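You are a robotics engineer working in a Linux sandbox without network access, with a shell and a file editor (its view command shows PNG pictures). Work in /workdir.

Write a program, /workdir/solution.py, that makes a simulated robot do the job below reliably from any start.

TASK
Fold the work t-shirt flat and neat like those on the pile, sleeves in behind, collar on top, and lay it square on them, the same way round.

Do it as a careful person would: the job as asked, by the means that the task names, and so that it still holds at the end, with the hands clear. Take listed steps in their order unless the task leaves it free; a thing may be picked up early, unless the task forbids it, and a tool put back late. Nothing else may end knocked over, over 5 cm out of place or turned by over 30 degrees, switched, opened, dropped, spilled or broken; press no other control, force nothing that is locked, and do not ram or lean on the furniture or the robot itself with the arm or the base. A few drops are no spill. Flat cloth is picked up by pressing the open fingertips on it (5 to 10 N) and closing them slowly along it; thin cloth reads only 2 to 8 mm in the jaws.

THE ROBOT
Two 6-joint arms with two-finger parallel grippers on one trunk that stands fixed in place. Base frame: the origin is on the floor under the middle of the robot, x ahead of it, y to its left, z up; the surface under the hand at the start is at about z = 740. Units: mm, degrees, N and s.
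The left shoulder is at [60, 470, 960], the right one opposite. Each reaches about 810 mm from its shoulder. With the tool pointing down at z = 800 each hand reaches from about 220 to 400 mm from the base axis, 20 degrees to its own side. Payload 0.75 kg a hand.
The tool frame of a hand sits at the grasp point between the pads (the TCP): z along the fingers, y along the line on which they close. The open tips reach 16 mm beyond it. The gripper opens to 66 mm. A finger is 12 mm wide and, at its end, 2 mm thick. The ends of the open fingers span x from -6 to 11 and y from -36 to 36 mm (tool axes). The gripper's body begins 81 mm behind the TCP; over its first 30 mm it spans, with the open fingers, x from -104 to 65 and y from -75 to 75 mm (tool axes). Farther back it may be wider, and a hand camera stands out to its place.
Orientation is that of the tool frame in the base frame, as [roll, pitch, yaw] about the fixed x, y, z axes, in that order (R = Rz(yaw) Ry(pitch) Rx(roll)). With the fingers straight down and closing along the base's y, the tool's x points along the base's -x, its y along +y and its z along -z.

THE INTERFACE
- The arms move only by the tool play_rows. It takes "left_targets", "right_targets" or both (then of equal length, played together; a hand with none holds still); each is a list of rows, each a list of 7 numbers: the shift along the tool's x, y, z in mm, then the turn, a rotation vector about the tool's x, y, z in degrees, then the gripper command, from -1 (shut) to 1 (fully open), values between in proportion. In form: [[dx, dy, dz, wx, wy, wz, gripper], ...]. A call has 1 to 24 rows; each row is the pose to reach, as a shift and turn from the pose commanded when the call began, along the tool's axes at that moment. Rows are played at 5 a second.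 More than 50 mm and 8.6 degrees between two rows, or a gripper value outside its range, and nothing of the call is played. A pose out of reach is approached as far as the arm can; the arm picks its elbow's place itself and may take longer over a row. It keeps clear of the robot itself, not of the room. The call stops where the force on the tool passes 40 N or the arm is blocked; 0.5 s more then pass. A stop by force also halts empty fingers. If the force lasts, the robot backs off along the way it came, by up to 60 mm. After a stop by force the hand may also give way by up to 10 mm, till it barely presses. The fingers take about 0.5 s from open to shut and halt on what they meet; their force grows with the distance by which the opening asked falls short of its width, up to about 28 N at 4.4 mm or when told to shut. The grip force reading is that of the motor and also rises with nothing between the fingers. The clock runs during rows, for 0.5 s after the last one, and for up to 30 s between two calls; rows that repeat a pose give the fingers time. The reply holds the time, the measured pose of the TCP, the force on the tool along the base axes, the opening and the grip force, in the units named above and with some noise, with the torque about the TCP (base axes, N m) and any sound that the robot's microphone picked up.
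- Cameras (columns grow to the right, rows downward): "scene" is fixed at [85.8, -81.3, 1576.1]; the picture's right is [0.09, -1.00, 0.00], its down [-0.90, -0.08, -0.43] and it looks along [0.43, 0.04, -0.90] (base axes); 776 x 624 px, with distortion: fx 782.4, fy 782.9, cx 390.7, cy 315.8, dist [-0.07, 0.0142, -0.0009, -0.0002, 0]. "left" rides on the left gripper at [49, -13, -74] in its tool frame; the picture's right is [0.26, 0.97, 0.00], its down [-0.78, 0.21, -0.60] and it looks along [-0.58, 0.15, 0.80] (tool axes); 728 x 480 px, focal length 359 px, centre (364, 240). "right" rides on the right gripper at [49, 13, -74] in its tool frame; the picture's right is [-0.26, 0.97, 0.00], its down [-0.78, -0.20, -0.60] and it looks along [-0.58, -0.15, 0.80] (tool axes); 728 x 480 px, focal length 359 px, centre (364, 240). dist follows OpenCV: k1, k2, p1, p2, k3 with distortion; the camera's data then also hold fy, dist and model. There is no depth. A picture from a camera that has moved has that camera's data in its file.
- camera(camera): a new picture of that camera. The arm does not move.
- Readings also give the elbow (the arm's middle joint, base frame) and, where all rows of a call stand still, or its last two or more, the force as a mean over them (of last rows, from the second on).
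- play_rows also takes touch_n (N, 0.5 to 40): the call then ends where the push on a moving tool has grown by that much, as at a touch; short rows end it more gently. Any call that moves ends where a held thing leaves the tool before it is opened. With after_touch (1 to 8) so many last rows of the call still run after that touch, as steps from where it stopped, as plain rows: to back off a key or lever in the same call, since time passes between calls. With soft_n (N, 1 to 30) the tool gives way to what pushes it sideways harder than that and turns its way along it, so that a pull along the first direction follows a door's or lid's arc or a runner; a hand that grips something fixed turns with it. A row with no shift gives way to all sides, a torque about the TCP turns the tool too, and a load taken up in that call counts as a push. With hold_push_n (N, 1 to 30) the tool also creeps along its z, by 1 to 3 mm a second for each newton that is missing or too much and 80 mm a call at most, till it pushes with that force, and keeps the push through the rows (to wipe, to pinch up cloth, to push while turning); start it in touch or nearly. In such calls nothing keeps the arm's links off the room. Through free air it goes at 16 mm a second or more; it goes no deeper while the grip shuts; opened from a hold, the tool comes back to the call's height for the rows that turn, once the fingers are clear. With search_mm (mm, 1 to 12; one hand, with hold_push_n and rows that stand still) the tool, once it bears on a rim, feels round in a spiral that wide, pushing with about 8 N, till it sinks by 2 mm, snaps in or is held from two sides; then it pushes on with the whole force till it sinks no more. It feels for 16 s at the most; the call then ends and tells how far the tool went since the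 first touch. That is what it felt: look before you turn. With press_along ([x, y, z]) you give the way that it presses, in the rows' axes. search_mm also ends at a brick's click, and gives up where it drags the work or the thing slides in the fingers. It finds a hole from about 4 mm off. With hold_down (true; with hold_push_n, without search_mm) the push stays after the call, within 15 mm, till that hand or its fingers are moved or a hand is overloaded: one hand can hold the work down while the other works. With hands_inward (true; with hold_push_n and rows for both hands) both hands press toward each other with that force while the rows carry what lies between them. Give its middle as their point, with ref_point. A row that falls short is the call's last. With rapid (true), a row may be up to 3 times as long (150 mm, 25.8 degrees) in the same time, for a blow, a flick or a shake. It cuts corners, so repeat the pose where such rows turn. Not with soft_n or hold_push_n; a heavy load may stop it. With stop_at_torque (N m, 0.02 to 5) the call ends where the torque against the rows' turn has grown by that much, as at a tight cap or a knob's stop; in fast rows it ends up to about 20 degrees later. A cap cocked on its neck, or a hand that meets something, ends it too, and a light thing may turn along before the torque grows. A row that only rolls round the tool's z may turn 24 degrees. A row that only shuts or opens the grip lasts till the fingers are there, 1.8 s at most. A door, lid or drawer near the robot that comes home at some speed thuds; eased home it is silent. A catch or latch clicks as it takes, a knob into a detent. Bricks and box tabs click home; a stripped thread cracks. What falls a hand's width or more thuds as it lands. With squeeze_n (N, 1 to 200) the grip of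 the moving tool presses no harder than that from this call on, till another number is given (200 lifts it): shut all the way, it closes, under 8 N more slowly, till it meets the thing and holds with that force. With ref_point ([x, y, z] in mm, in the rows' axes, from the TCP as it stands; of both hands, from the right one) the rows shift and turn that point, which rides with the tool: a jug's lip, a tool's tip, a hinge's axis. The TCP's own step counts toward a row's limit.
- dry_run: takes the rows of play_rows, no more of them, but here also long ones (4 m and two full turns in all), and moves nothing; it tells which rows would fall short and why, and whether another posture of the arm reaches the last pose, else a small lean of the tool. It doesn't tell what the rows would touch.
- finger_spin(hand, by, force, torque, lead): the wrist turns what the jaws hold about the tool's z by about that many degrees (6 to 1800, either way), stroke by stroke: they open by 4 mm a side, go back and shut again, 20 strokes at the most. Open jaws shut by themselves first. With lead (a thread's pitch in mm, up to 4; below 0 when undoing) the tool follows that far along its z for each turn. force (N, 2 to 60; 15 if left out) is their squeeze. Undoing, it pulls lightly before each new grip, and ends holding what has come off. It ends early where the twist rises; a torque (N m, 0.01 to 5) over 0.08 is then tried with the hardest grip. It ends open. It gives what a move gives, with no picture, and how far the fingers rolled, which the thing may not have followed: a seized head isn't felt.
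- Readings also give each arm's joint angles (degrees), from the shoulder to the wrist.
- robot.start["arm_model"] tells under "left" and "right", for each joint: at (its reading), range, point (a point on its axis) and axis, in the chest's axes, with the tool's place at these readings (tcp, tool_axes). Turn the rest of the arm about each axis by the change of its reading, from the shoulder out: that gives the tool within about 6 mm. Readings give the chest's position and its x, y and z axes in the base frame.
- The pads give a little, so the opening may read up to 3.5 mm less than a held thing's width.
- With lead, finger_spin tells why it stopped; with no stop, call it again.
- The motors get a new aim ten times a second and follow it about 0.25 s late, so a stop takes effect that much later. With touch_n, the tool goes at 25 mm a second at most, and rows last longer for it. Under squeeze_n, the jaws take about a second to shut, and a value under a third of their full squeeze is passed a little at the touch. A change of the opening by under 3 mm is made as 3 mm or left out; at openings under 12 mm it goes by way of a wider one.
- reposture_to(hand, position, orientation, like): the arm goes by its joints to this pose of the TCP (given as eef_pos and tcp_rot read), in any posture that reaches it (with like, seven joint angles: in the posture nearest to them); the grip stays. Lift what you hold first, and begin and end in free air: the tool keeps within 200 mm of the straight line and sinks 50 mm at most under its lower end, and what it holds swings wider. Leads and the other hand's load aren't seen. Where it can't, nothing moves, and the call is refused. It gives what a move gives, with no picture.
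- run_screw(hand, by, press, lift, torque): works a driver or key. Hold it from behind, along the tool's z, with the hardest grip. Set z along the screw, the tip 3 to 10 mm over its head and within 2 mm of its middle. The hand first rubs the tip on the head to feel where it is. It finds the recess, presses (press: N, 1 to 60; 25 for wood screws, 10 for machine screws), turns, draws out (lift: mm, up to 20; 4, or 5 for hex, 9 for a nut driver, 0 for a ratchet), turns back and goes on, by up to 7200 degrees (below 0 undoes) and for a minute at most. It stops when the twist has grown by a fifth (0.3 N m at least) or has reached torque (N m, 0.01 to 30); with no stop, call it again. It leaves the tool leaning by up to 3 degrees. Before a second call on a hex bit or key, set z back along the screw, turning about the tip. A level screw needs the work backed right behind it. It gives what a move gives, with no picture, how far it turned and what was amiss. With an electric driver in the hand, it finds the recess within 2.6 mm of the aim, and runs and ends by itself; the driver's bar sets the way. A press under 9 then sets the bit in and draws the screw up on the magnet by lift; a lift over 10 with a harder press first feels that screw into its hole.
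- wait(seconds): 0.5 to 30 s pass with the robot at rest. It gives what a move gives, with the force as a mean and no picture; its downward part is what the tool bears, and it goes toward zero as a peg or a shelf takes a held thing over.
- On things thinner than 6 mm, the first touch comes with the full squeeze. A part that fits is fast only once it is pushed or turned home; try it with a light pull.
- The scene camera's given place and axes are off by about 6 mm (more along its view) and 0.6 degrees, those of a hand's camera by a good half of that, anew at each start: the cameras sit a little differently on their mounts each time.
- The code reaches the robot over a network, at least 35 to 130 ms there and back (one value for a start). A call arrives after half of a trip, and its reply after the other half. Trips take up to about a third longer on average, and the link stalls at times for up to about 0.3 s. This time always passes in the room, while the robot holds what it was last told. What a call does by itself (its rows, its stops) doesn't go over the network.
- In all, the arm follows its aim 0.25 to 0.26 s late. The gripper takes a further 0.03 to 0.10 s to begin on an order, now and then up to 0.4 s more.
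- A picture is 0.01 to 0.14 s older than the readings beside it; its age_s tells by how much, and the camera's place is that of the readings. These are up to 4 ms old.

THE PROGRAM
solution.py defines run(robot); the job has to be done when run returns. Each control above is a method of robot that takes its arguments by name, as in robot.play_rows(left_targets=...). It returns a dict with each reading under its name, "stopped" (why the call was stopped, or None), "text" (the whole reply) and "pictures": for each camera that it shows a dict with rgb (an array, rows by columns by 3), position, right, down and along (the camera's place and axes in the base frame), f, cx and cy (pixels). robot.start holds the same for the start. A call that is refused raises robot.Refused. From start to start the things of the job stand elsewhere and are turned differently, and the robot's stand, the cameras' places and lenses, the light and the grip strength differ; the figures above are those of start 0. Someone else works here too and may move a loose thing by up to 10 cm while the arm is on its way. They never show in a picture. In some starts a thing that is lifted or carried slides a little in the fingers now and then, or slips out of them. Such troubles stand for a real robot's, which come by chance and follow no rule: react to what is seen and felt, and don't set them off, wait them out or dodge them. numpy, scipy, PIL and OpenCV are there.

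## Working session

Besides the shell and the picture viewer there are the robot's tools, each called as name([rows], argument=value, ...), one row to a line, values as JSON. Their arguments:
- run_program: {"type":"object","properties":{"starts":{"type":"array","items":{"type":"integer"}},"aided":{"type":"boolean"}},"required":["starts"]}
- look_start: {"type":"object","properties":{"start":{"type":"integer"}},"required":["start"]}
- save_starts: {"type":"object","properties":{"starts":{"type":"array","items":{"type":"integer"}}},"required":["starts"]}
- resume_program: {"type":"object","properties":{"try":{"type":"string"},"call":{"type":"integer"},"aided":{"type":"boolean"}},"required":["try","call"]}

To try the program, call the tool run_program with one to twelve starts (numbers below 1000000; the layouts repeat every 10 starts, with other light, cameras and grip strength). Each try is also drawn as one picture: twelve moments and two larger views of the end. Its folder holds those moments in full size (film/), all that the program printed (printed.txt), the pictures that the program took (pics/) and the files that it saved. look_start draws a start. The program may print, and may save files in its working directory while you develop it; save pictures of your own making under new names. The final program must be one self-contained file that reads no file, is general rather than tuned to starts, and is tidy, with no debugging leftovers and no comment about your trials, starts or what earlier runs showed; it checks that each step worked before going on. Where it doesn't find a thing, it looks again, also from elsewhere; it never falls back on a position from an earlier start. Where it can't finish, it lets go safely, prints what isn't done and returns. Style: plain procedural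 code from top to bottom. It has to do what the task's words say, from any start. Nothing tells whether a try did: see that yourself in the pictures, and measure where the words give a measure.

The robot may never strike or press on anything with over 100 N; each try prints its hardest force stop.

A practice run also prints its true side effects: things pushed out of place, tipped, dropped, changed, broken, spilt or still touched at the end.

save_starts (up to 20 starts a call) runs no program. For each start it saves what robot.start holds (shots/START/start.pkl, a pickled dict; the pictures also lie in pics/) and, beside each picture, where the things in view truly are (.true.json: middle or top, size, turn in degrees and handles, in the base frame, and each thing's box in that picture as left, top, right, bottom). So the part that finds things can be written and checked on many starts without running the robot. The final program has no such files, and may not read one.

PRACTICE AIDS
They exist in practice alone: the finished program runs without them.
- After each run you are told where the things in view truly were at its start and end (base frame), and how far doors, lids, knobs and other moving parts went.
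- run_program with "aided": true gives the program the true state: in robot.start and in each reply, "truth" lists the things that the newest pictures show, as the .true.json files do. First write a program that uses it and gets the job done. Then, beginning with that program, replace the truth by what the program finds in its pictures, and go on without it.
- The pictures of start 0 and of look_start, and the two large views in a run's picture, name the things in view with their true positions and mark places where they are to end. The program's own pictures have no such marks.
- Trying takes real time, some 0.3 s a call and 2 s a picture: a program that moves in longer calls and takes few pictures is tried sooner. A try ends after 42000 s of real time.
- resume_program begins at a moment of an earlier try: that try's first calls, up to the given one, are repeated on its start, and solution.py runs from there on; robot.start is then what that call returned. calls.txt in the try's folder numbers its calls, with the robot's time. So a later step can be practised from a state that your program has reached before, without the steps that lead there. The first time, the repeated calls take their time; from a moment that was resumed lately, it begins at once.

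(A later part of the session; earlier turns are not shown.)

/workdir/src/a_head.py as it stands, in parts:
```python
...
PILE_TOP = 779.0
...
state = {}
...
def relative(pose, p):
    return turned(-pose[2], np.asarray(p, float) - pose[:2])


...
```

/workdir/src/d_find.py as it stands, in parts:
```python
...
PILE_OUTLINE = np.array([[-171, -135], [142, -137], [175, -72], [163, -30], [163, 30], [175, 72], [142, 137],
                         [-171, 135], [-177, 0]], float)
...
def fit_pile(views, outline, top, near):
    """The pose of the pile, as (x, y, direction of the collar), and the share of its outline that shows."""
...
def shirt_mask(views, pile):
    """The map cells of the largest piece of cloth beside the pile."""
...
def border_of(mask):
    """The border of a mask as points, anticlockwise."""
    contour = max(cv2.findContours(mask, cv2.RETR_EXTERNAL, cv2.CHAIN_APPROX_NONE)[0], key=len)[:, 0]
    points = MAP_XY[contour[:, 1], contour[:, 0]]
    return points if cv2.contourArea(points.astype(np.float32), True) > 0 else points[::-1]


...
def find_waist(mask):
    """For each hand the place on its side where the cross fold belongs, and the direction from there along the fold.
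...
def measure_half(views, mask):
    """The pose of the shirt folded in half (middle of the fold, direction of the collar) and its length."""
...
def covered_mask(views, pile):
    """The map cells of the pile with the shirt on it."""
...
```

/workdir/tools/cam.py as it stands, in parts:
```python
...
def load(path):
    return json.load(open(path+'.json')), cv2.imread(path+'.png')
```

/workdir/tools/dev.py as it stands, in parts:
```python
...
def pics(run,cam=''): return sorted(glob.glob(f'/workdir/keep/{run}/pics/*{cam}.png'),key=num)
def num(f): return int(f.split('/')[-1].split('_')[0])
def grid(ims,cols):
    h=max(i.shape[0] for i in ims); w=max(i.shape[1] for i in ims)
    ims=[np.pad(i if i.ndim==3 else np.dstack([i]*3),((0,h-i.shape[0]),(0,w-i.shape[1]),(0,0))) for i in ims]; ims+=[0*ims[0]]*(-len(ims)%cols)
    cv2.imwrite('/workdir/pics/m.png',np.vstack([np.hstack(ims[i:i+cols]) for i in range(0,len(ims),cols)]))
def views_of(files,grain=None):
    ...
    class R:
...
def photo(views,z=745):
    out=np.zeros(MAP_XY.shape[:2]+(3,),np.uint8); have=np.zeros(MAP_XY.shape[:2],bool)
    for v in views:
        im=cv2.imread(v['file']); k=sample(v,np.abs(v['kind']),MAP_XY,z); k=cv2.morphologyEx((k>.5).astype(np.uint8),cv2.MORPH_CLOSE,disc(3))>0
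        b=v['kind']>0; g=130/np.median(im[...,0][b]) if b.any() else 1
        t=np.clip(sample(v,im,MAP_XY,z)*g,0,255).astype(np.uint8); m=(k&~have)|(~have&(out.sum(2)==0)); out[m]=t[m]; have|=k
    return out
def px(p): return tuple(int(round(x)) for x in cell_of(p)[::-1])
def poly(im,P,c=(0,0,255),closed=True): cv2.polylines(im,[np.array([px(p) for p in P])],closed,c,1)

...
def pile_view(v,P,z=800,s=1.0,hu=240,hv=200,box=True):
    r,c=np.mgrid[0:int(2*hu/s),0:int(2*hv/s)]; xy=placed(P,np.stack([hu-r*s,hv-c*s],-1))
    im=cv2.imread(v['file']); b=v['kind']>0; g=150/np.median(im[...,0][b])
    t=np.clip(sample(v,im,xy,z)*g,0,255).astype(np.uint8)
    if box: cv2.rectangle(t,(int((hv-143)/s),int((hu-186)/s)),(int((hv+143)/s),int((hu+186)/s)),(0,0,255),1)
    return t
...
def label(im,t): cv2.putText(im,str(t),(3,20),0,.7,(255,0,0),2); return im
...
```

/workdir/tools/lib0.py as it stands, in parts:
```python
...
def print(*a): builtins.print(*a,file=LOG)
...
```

View /workdir/pics/m.png

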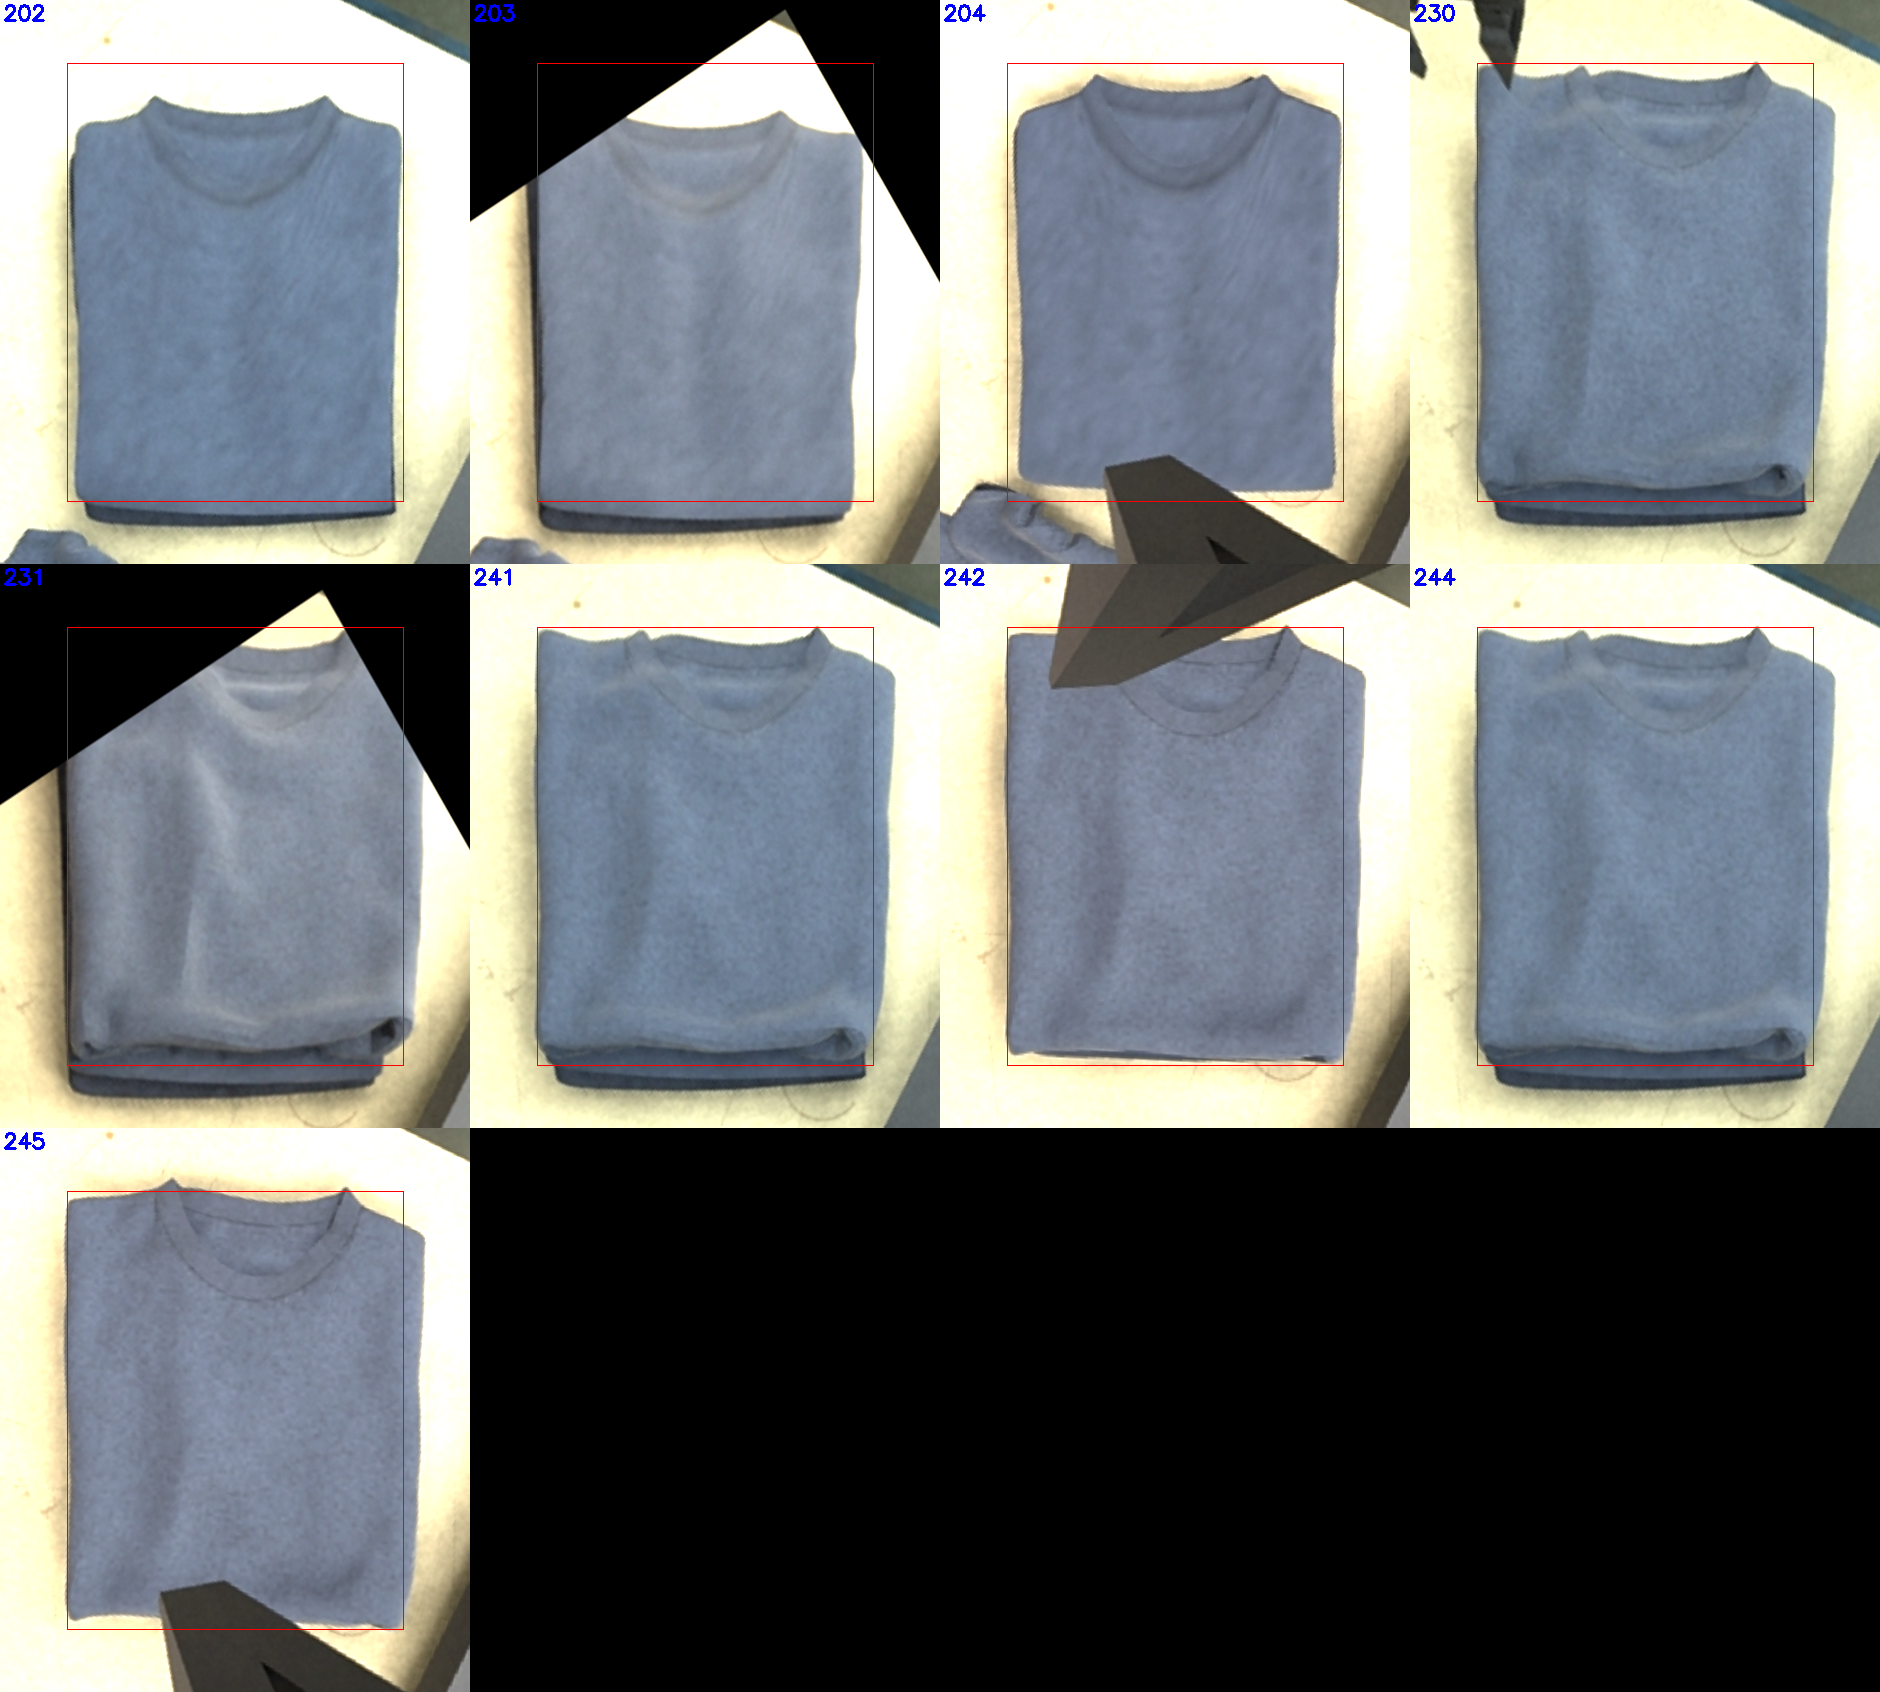

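```bash
cd /workdir && cat > tools/plain.py <<'E'
# plain.py run cols from to : top views of the looks at the shirt of a run without log
exec(open('/workdir/tools/dev.py').read())
run=sys.argv[1]; c=int(sys.argv[2]); a,b=map(int,sys.argv[3:5]); F=pics(run)
if not os.path.exists(f'/workdir/keep/{run}/grain.pk'):
    views_of([f for f in F if 0<num(f)<=110]); pickle.dump(state['grain'],open(f'/workdir/keep/{run}/grain.pk','wb'))
g=pickle.load(open(f'/workdir/keep/{run}/grain.pk','rb')); note=print; ims=[]; P=None
for k,f in enumerate(F):
    if 'scene' not in f or not a<=num(f)<=b: continue
    n=num(f); fs=[x for x in F[k:k+4] if num(x)-n<=4 and (x==f or 'scene' not in x)]
    both=any('right' in x and num(x)==n+2 for x in fs)
    fs=[x for x in fs if num(x)-n<=(4 if both else 3)]
    V=views_of(fs,g)
    if both: P=fit_pile(V[:3],PILE_OUTLINE,PILE_TOP,P)[0]
    if P is None or not('left' in fs[-1] and num(fs[-1])-n==(4 if both else 3)): continue
    print('---',n); m=shirt_mask(V,P); im=photo(V); poly(im,border_of(m)[::3])
    try:
        if both: measure_half(V,m)
        else:
            w=find_waist(m)
            for h in w or (): cv2.drawMarker(im,px(w[h][0]),(0,255,0),cv2.MARKER_CROSS,12,2)
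    except Trouble as t: print(t)
    ims.append(label(im[90:410,100:600].copy(),n))
f=min(1,1900/500/c); grid([cv2.resize(i,None,fx=f,fy=f,interpolation=cv2.INTER_AREA) for i in ims],c)
E
python3 tools/plain.py 059_start121 5 287 940
```

```text
--- 291
('the shirt is not folded straight across', 'spread', 'afresh')
--- 309
('the shirt is not folded straight across', 'spread', 'afresh')
--- 319
('the shirt is not folded straight across', 'spread', 'afresh')
--- 339
('the shirt is not folded straight across', 'spread', 'afresh')
--- 358
--- 376
--- 393
--- 410
waist [644.3   0.   14.2] [293.9  88.1] flaw 28.127873536442706 clear inf
--- 428
--- 447
--- 462
waist [647.    0.   13.7] [295.4  99.5] flaw 26.996049485325102 clear inf
--- 471
('the collar does not lie free', 'spread', 'spread', 'afresh')
--- 488
('the collar does not lie free', 'spread', 'spread', 'afresh')
--- 506
--- 524
waist [700.6   0.    2.1] [369.  357.7] flaw 8.285400036985607 clear 67.68900475909072
waist [700.6   0.    2.1] [385.9 -94.4] flaw 1.9442031477842647 clear 69.3981704911617
--- 544
collar [ 242.   242.  -190.7] 0.16109055782649453
('the front of the collar does not show', 'spread', 'other end')
--- 554
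collar [ 243.   243.  -191.3] 0.16907179497726632
('the front of the collar does not show', 'spread', 'other end')
--- 574
waist [678.3   0.   -8.7] [404.5 313.2] flaw 2.4202470051079104 clear 101.51179161828395
waist [678.3   0.   -8.7] [ 336.9 -129.4] flaw 6.552693504018379 clear 52.997900574548225
--- 592
collar [ 258.   175.  -174.1] 0.17469856892880795
('the front of the collar does not show', 'spread', 'other end')
--- 602
collar [ 258.   176.  -174.1] 0.17144005839704618
('the front of the collar does not show', 'spread', 'other end')
--- 619
('the shirt is not folded straight across', 'spread', 'afresh')
--- 637
waist [648.5   0.    9.9] [263.4 357.4] flaw 47.29117199454538 clear -57.56583866946801
--- 655
--- 672
waist [677.8   0.    4.3] [332.7 344.8] flaw 1.659388817277545 clear 2.0243853245833634
--- 688
--- 705
waist [696.2   0.    4.9] [347.8 343.6] flaw 1.7565010162591648 clear 32.88694772885566
waist [696.2   0.    4.9] [ 386.  -105.3] flaw 6.098587817085701 clear 71.21642928941384
--- 723
('the collar does not lie free', 'spread', 'spread', 'afresh')
--- 733
('the collar does not lie free', 'spread', 'spread', 'afresh')
--- 753
--- 772
--- 788
--- 805
--- 823
waist [611.5   0.    9.6] [200.4 523. ] flaw 26.307850922163823 clear inf
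--- 839
--- 857
waist [663.5   0.   11.5] [227.5 549.2] flaw 35.44372834607191 clear inf
--- 866
('the collar does not lie free', 'spread', 'spread', 'afresh')
--- 883
('the shirt is not folded straight across', 'spread', 'afresh')
--- 902
```

View /workdir/pics/m.png

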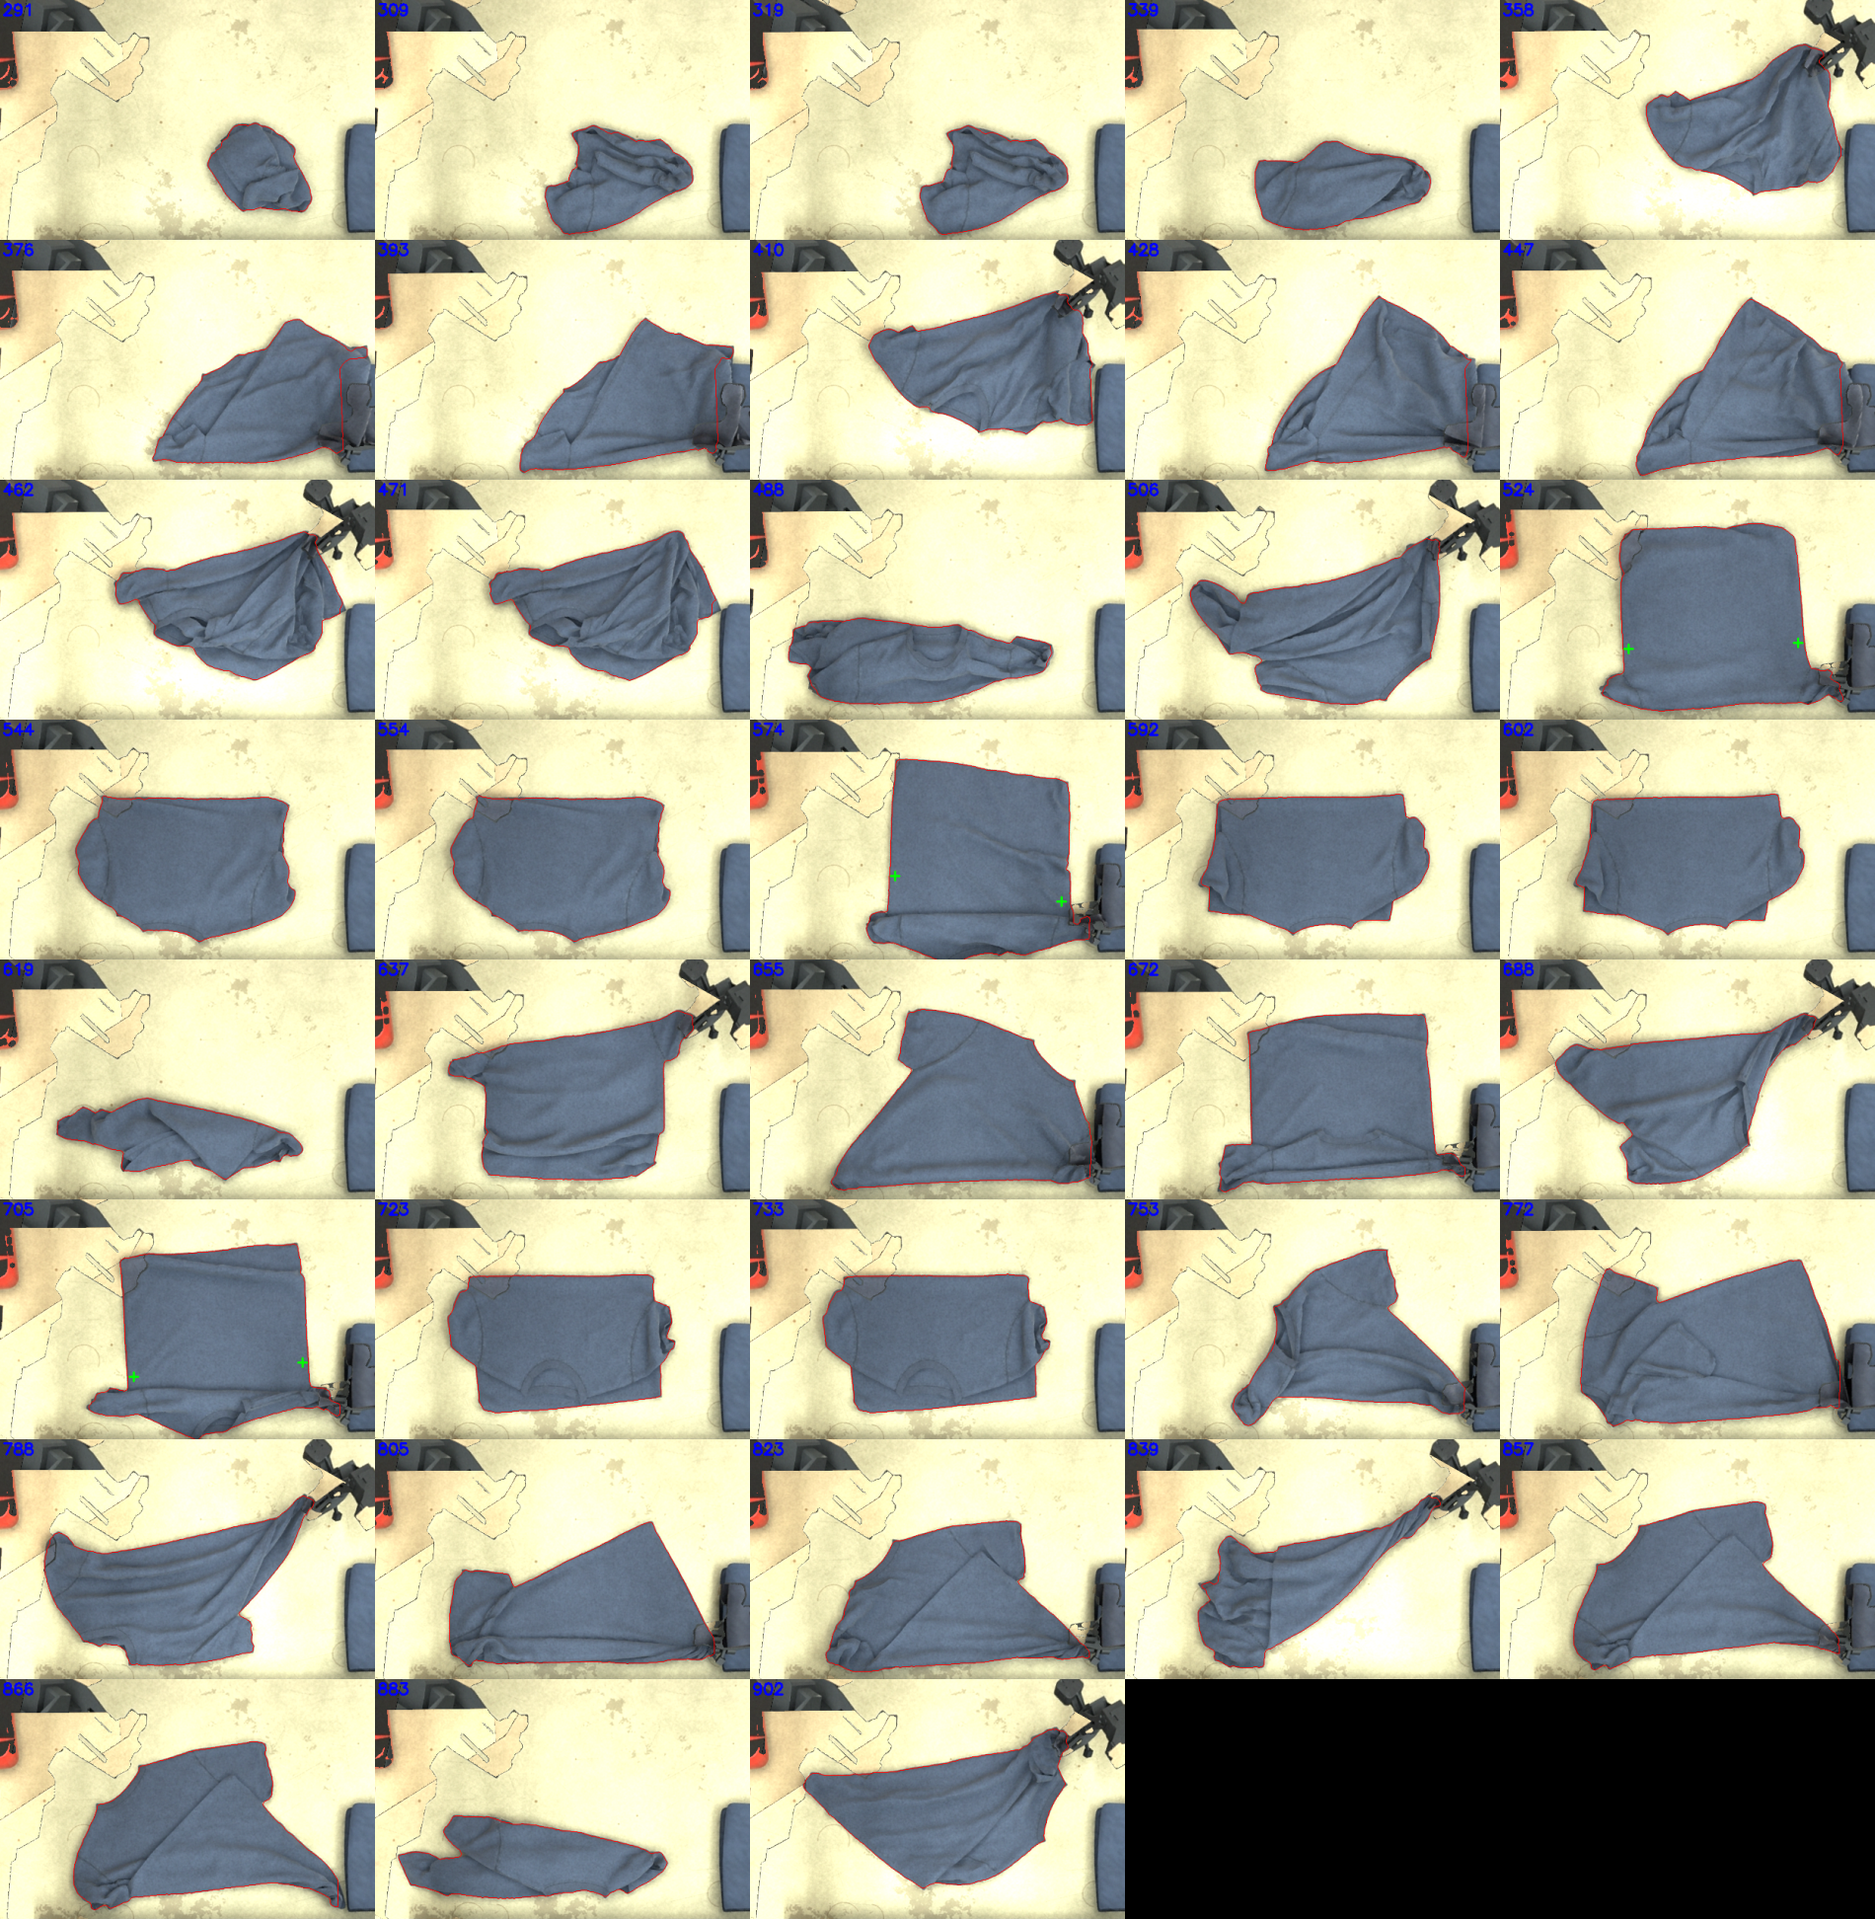

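```bash
cd /workdir && cat > tools/measure.py <<'E'
# measure.py runs : first packet of runs without log, in the pile's frame
exec(open('/workdir/tools/dev.py').read())
from multiprocessing import Pool
def one(run):
    F=pics(run); N={num(f):f for f in F if num(f)}; cam=lambda n:N.get(n,'_x.png')[:-4].split('_')[-1]
    checks=[n for n in N if cam(n)=='scene' and cam(n+1)=='right']
    if not checks: return []
    last=checks[-1]; checks=[n for n in checks if n>last-12]
    see=max(n for n in N if n<checks[0] and cam(n)=='scene' and cam(n+2)=='right')
    views_of([N[n] for n in N if n<=4]+[N[n] for n in N if cam(n)=='scene' and n<=see]); g=state['grain']
    V=views_of([N[see+i] for i in range(3)]+[N[see+4]],g); P,s=fit_pile(V[:3],PILE_OUTLINE,PILE_TOP,np.array([440,-300,-50.]))
    try: length=measure_half(V,shirt_mask(V,P))[1]
    except Trouble: length=0
    W=views_of([N[n+i] for n in checks for i in (0,1)],state['grain']); R=[v for v in W if 'right' in v['file']]
    m=covered_mask(R,P); B=relative(P,border_of(m))
    def ext(ax,lo,hi): s=B[(B[:,1-ax]>lo)&(B[:,1-ax]<hi),ax]; return int(s.min()),int(s.max())
    print(run,'half',int(length),'u',ext(0,-999,999),'v',ext(1,-999,999),'size',np.ptp(B,axis=0).astype(int),'v front',ext(1,90,150),'mid',ext(1,-30,30),'rear',ext(1,-170,-110),'pile',P.round(),flush=True)
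    return [label(pile_view(v,P,792,s=1.05),run[9:]) for v in (R[0],W[0])]
ims=[i for i in Pool(2).map(one,sys.argv[1:]) if i]
grid([i[0] for i in ims]+[i[1] for i in ims],5)
E
python3 tools/measure.py $(cd runs; ls -d 059*); cat start0/pics/000_scene.true.json 2>/dev/null | head -c 1500; ls shots | head -3
```

```text
059_start116 half 367 u (-189, 187) v (-148, 151) size [376 300] v front (-148, 143) mid (-144, 140) rear (-140, 151) pile [ 432. -314.  -55.]
059_start114 half 361 u (-186, 183) v (-158, 140) size [370 298] v front (-154, 140) mid (-156, 135) rear (-158, 139) pile [ 438. -314.  -52.]
059_start117 half 371 u (-191, 181) v (-144, 152) size [373 296] v front (-144, 141) mid (-140, 141) rear (-137, 152) pile [ 438. -292.  -42.]
059_start115 half 364 u (-179, 195) v (-144, 143) size [375 287] v front (-135, 140) mid (-139, 141) rear (-144, 143) pile [ 450. -306.  -44.]
059_start118 half 354 u (-175, 179) v (-136, 155) size [354 291] v front (-136, 145) mid (-135, 149) rear (-132, 155) pile [ 468. -302.  -48.]
059_start120 half 0 u (-194, 165) v (-143, 147) size [359 290] v front (-143, 147) mid (-140, 141) rear (-138, 137) pile [ 434. -338.  -59.]
059_start119 half 365 u (-183, 178) v (-141, 142) size [361 284] v front (-141, 142) mid (-137, 140) rear (-135, 142) pile [ 432. -326.  -59.]
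059_start121 half 372 u (-182, 191) v (-159, 144) size [374 304] v front (-159, 143) mid (-156, 143) rear (-152, 142) pile [ 418. -339.  -64.]
059_start122 half 356 u (-176, 180) v (-137, 149) size [357 287] v front (-136, 144) mid (-136, 141) rear (-135, 149) pile [ 446. -294.  -44.]
059_start123 half 377 u (-193, 186) v (-146, 147) size [380 294] v front (-144, 147) mid (-142, 142) rear (-144, 142) pile [ 446. -330.  -58.]
0
1
10
```

View /workdir/pics/m.png

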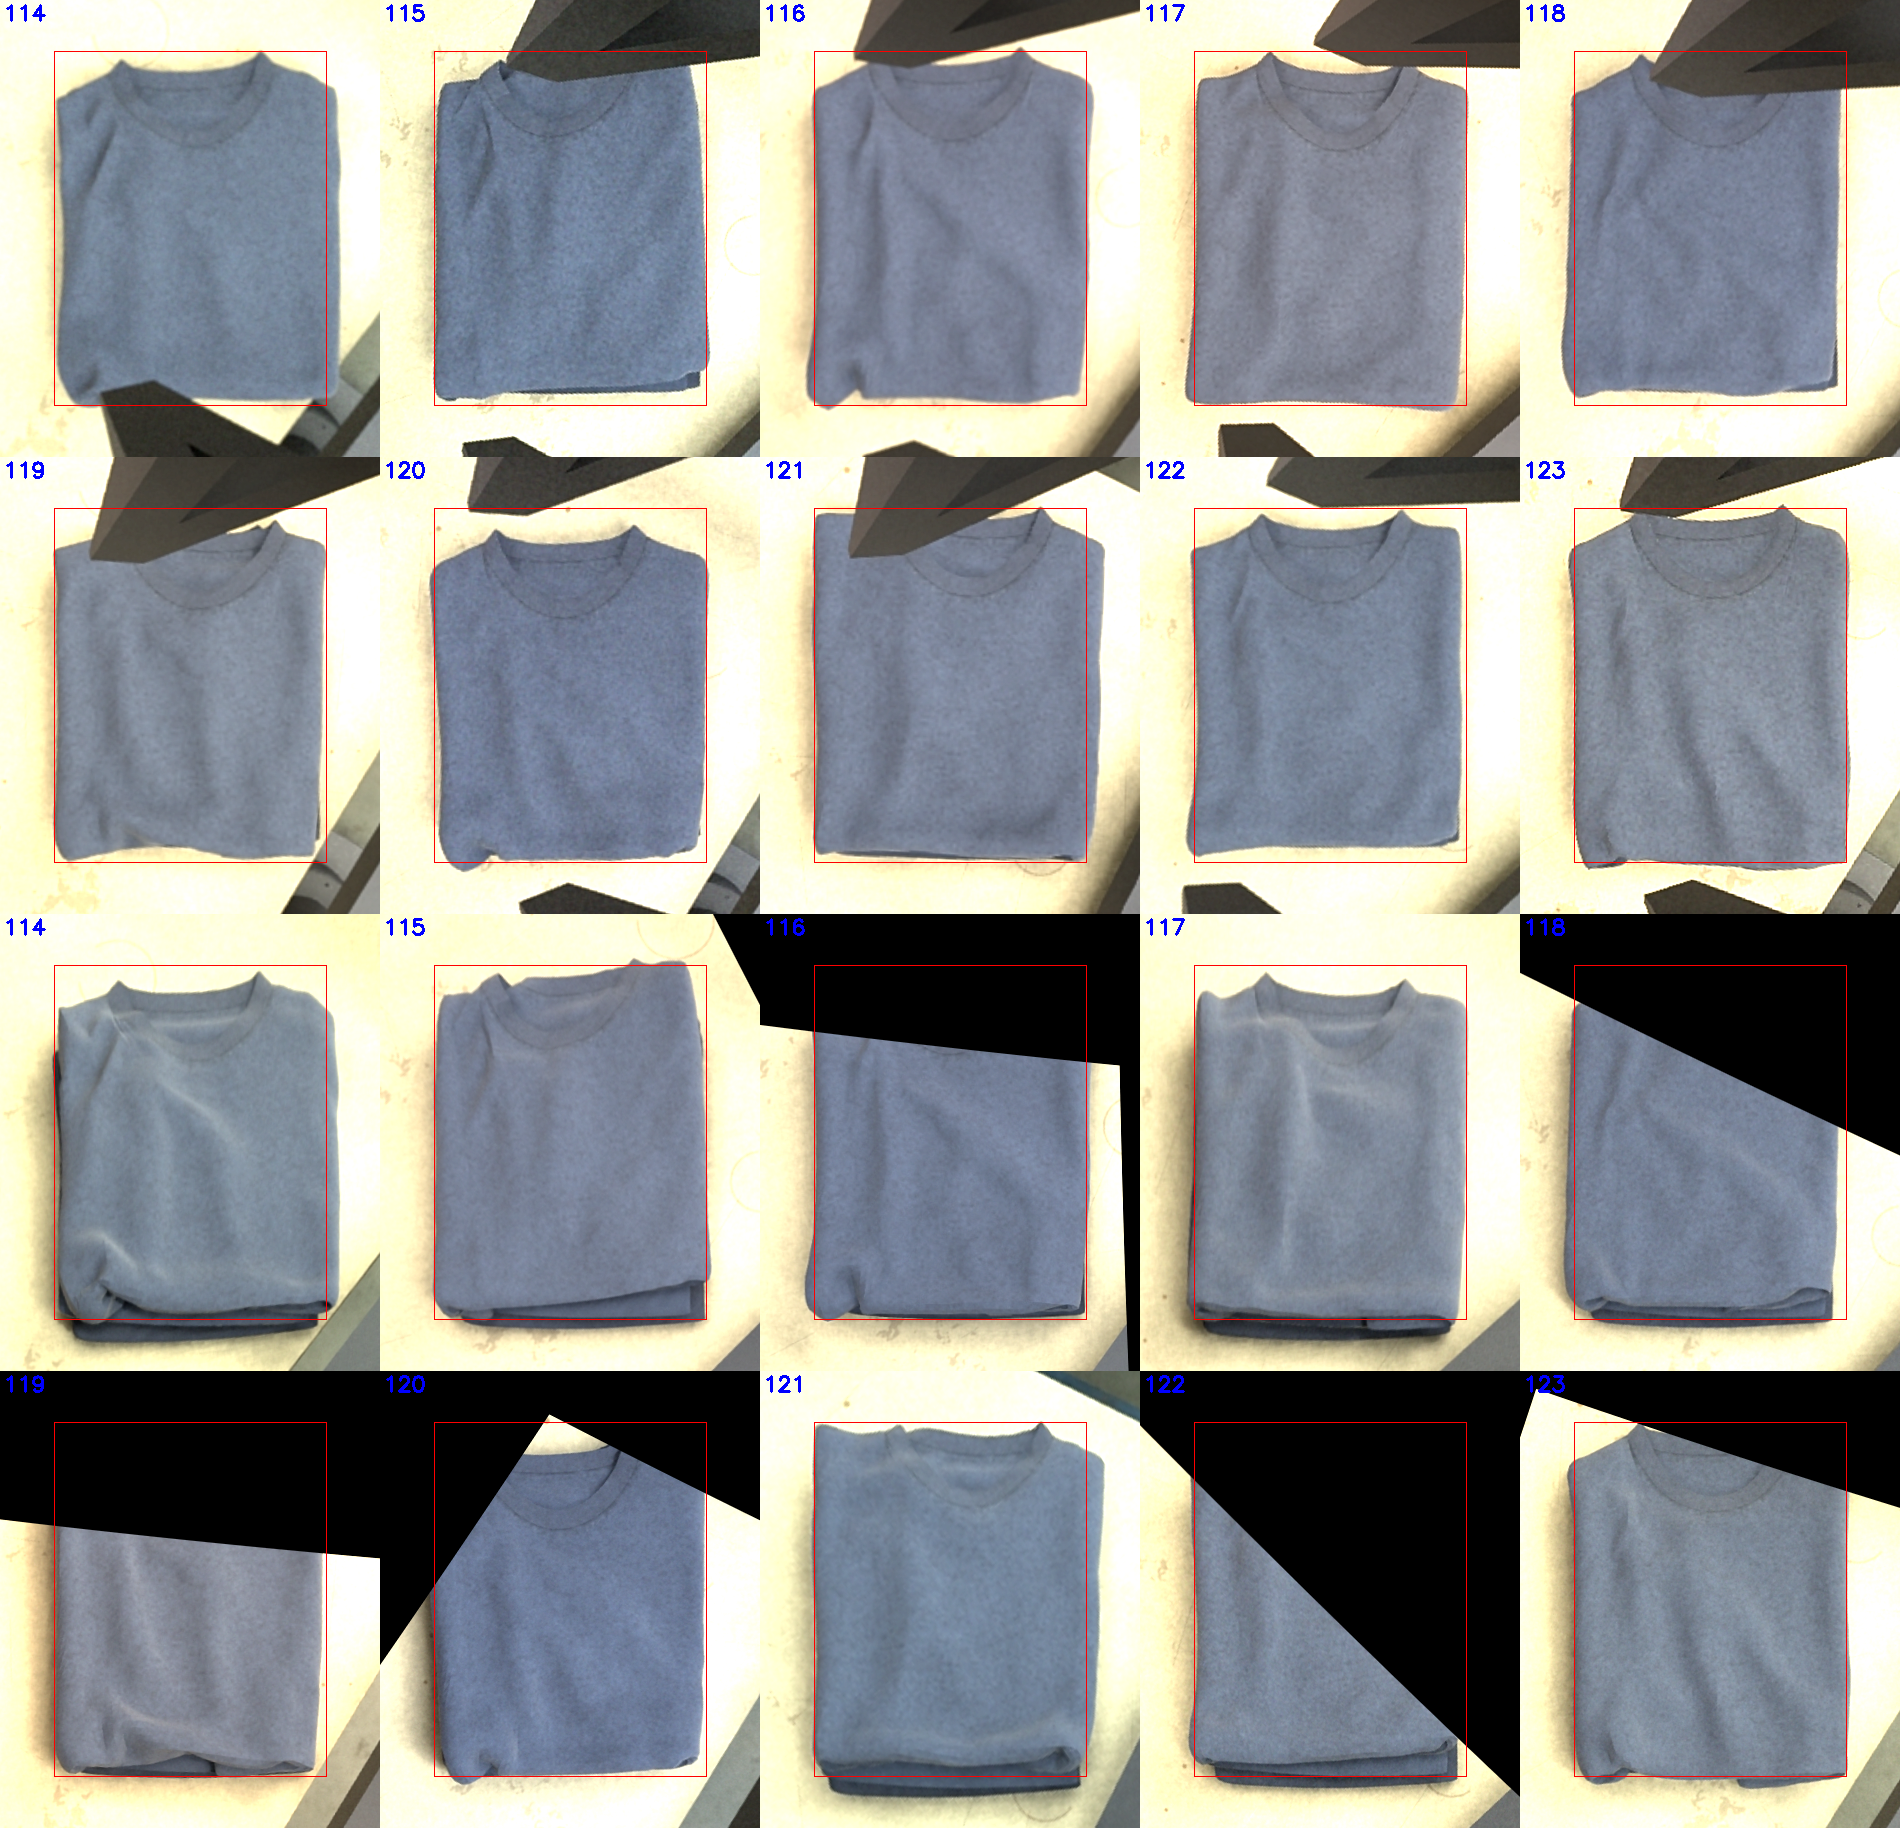

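```bash
cd /workdir && python3 - <<'E'
import json,glob
f=sorted(glob.glob('shots/0/pics/*scene*.true.json')+glob.glob('shots/0/*scene*.true.json'))[0]
print(open(f).read()[:2500].replace('\n','').replace('  ',''))
E
for d in runs/057* runs/058*; do echo -n "$d: "; grep -E "^rope" $d/log.txt | awk '{printf "%s%d ", ($2=="True"?"G":"C"), $3}'; echo; done; cat tools/pats.py; python3 tools/pats.py 057
```

```text
{"time_s": 0.0, "things": [{"name": "work t-shirt", "centre": [479.0, -78.0, 782.0], "corners": [[609.0, -79.0, 751.0], [416.0, 59.0, 748.0], [353.0, 16.0, 747.0], [441.0, -204.0, 763.0]], "top_z": 869.0, "own_corners": [[448.0, -24.0, 742.0], [388.0, -80.0, 741.0], [519.0, -139.0, 741.0], [373.0, 32.0, 741.0]], "lies_open": 0.13, "neck": [506.0, -73.0, 748.0], "box": [300, 211, 522, 421]}, {"name": "folded work shirt", "centre": [501.0, -427.0, 769.0], "size": [286.0, 372.0, 20.0], "yaw": -69.0, "tilt": 0, "foot_top_z": [760.0, 779.0], "box": [601, 183, 787, 486]}]}
runs/057_start100: G650 C640 
runs/057_start101: G602 C616 C516 
runs/057_start102: G650 C644 
runs/057_start103: G647 C639 C614 
runs/057_start94: G614 C662 
runs/057_start95: G615 C665 
runs/057_start96: G548 C625 
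runs/057_start97: G622 C661 C592 
runs/057_start98: G658 C644 
runs/057_start99: G649 C670 
runs/058_start104: G609 C643 C580 
runs/058_start105: G704 C599 C548 G675 C540 G571 C662 C526 
runs/058_start106: G672 C647 
runs/058_start107: G645 C653 
runs/058_start108: G677 C672 
runs/058_start109: G667 C643 
runs/058_start110: G670 C638 
runs/058_start111: G659 C677 
runs/058_start112: G548 C607 
runs/058_start113: G638 C650 
exec(open('/workdir/tools/dev.py').read())
for f in sorted(glob.glob(f'/workdir/runs/{sys.argv[1]}*/log.txt')):
    t=open(f).read()
    if 'CHECKPOINT hang' not in t: continue
    a,b=t.split('CHECKPOINT hang')[:2]; b=b.split('VERDICT')[0]
    P=np.array(re.findall(r'-?\d+\.?\d*',[l for l in a.split('\n') if 'TRUE pile' in l][-1]),float)[3:]
    o=[]
    for l in b.split('\n'):
        if 'TRUE shirt' in l:
            c=relative(P,np.array(eval(l.split('corners')[1]))); rr=c[np.argmin(c@[1,1])]; rl=c[np.argmin(c@[1,-1])]
            o.append(f"{rr[1]:.0f}/{rl[1]:.0f}/{l.split('corners')[0].split()[-1][:3]}")
    print(f.split('/')[-2][9:],*o)
100 -143/133/828 -149/133/821 -149/133/815 -149/133/815 -149/133/815 -149/133/815 -149/133/814 -151/133/812 -152/133/811 -152/133/811 -152/133/811
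102 -139/132/824 -142/130/823 -142/132/817 -142/132/816 -142/133/816 -142/133/815 -142/133/815 -142/133/815 -143/133/815 -143/133/815 -143/133/815
103 -121/129/826 -125/129/826 -125/128/816 -125/129/815 -125/126/815 -125/126/815 -126/126/815 -129/126/814 -129/126/814 -129/126/814 -129/126/814
94 -151/130/829 -153/130/829 -153/128/823 -153/131/819 -153/130/819 -153/130/819 -154/130/819 -152/130/817 -153/130/817 -153/130/817 -153/130/817
95 -153/134/823 -155/134/821 -155/134/821 -155/134/821 -155/134/821 -155/134/821 -155/134/817 -155/134/814 -155/134/814 -155/134/814 -155/134/814
96 -134/142/824 -138/142/824 -138/137/820 -138/138/816 -138/145/818 -138/145/818 -138/145/818 -139/145/818 -139/145/818 -139/145/818 -139/145/818
97 -118/129/824 -123/129/818 -129/129/818 -129/121/818 -129/120/818 -129/120/818 -129/120/818 -132/120/815 -132/120/816 -132/120/816 -132/120/816
98 -164/126/831 -164/126/823 -164/128/823 -164/137/823 -164/127/823 -164/127/823 -164/127/824 -168/127/823 -168/127/822 -168/127/822 -168/127/822
99 -152/122/824 -155/122/821 -155/123/821 -155/124/821 -155/125/821 -155/125/821 -156/124/820 -156/124/818 -157/124/819 -157/124/819 -157/124/819
```

```bash
cd /workdir && cat > /tmp/t.py <<'E'
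exec(open('/workdir/tools/dev.py').read())
from multiprocessing import Pool
def one(run):
    F=pics(run); N={num(f):f for f in F if num(f)}; cam=lambda n:N.get(n,'_x.png')[:-4].split('_')[-1]
    sees=[n for n in N if cam(n)=='scene' and cam(n+2)=='right' and cam(n+4)=='left']
    views_of([N[n] for n in N if n<=4]); see=sees[1]
    V=views_of([N[see+i] for i in (0,1,2,4)],state['grain']); P,s=fit_pile(V[:3],PILE_OUTLINE,PILE_TOP,None)
    B=border_of(shirt_mask(V,P)); return run[9:],int(np.ptp(B[:,1]))
print(Pool(2).map(one,sorted(os.path.basename(d) for d in glob.glob('/workdir/keep/05[789]*'))))
E
python3 /tmp/t.py
```

```text
[('100', 718), ('101', 662), ('102', 684), ('103', 680), ('94', 662), ('95', 694), ('96', 702), ('97', 724), ('98', 662), ('99', 684), ('104', 686), ('105', 716), ('106', 674), ('107', 672), ('108', 682), ('109', 696), ('110', 690), ('111', 674), ('112', 710), ('113', 682), ('114', 660), ('115', 704), ('116', 706), ('117', 676), ('118', 666), ('119', 664), ('120', 696), ('121', 708), ('122', 698), ('123', 708)]
```

```bash
cd /workdir && for s in 115 122 120; do python3 tools/plain.py 059_start$s 6 30 200 | tr '\n' ';' | sed 's/---/\n/g' | cut -c1-200; cp pics/m.png pics/p$s.png; done; python3 - <<'E'
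import cv2,numpy as np
cv2.imwrite('/workdir/pics/m.png',np.vstack([cv2.imread(f'/workdir/pics/p{s}.png') for s in (115,122,120)]))
E
```

```text
 156;collar [ 229.   211.  -176.3] 0.43561228803278845;half [ 229.   211.  -176.3] length 363.9571113334578 skew 1.423494915015624;

 40;('the shirt is not folded straight across', 'spread', 'afresh');
 62;
 83;waist [664.7   0.    3.4] [319.5 449.9] flaw 2.9743370104101245 clear 37.58403170352426;waist [664.7   0.    3.4] [345.9   5.2] flaw 2.6556676905541217 clear 44.336310342117315;
 103;('the collar does not lie free', 'spread', 'spread', 'afresh');
 114;('the collar does not lie free', 'spread', 'spread', 'afresh');
 137;
 157;waist [733.5   0.    3.3] [396.1 332. ] flaw 3.8640782992500817 clear 78.22208166091878;waist [733.5   0.    3.3] [420.6 -97.7] flaw 4.9326513703490775 clear 74.9069612602313;
 179;collar [ 242.   229.  -181.6] 0.314742020680207;half [ 242.   229.  -181.6] length 355.96437447625806 skew -0.6782245019338689;

 117;collar [ 232.  212. -180.] 0.35589266892281435;half [ 232.  212. -180.] length 351.6576639595087 skew 0.8591630249715649;
 168;collar [ 232.  212. -180.] 0.3389120994482377;half [ 232.  212. -180.] length 351.92322438395973 skew 0.9627675525157997;
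```

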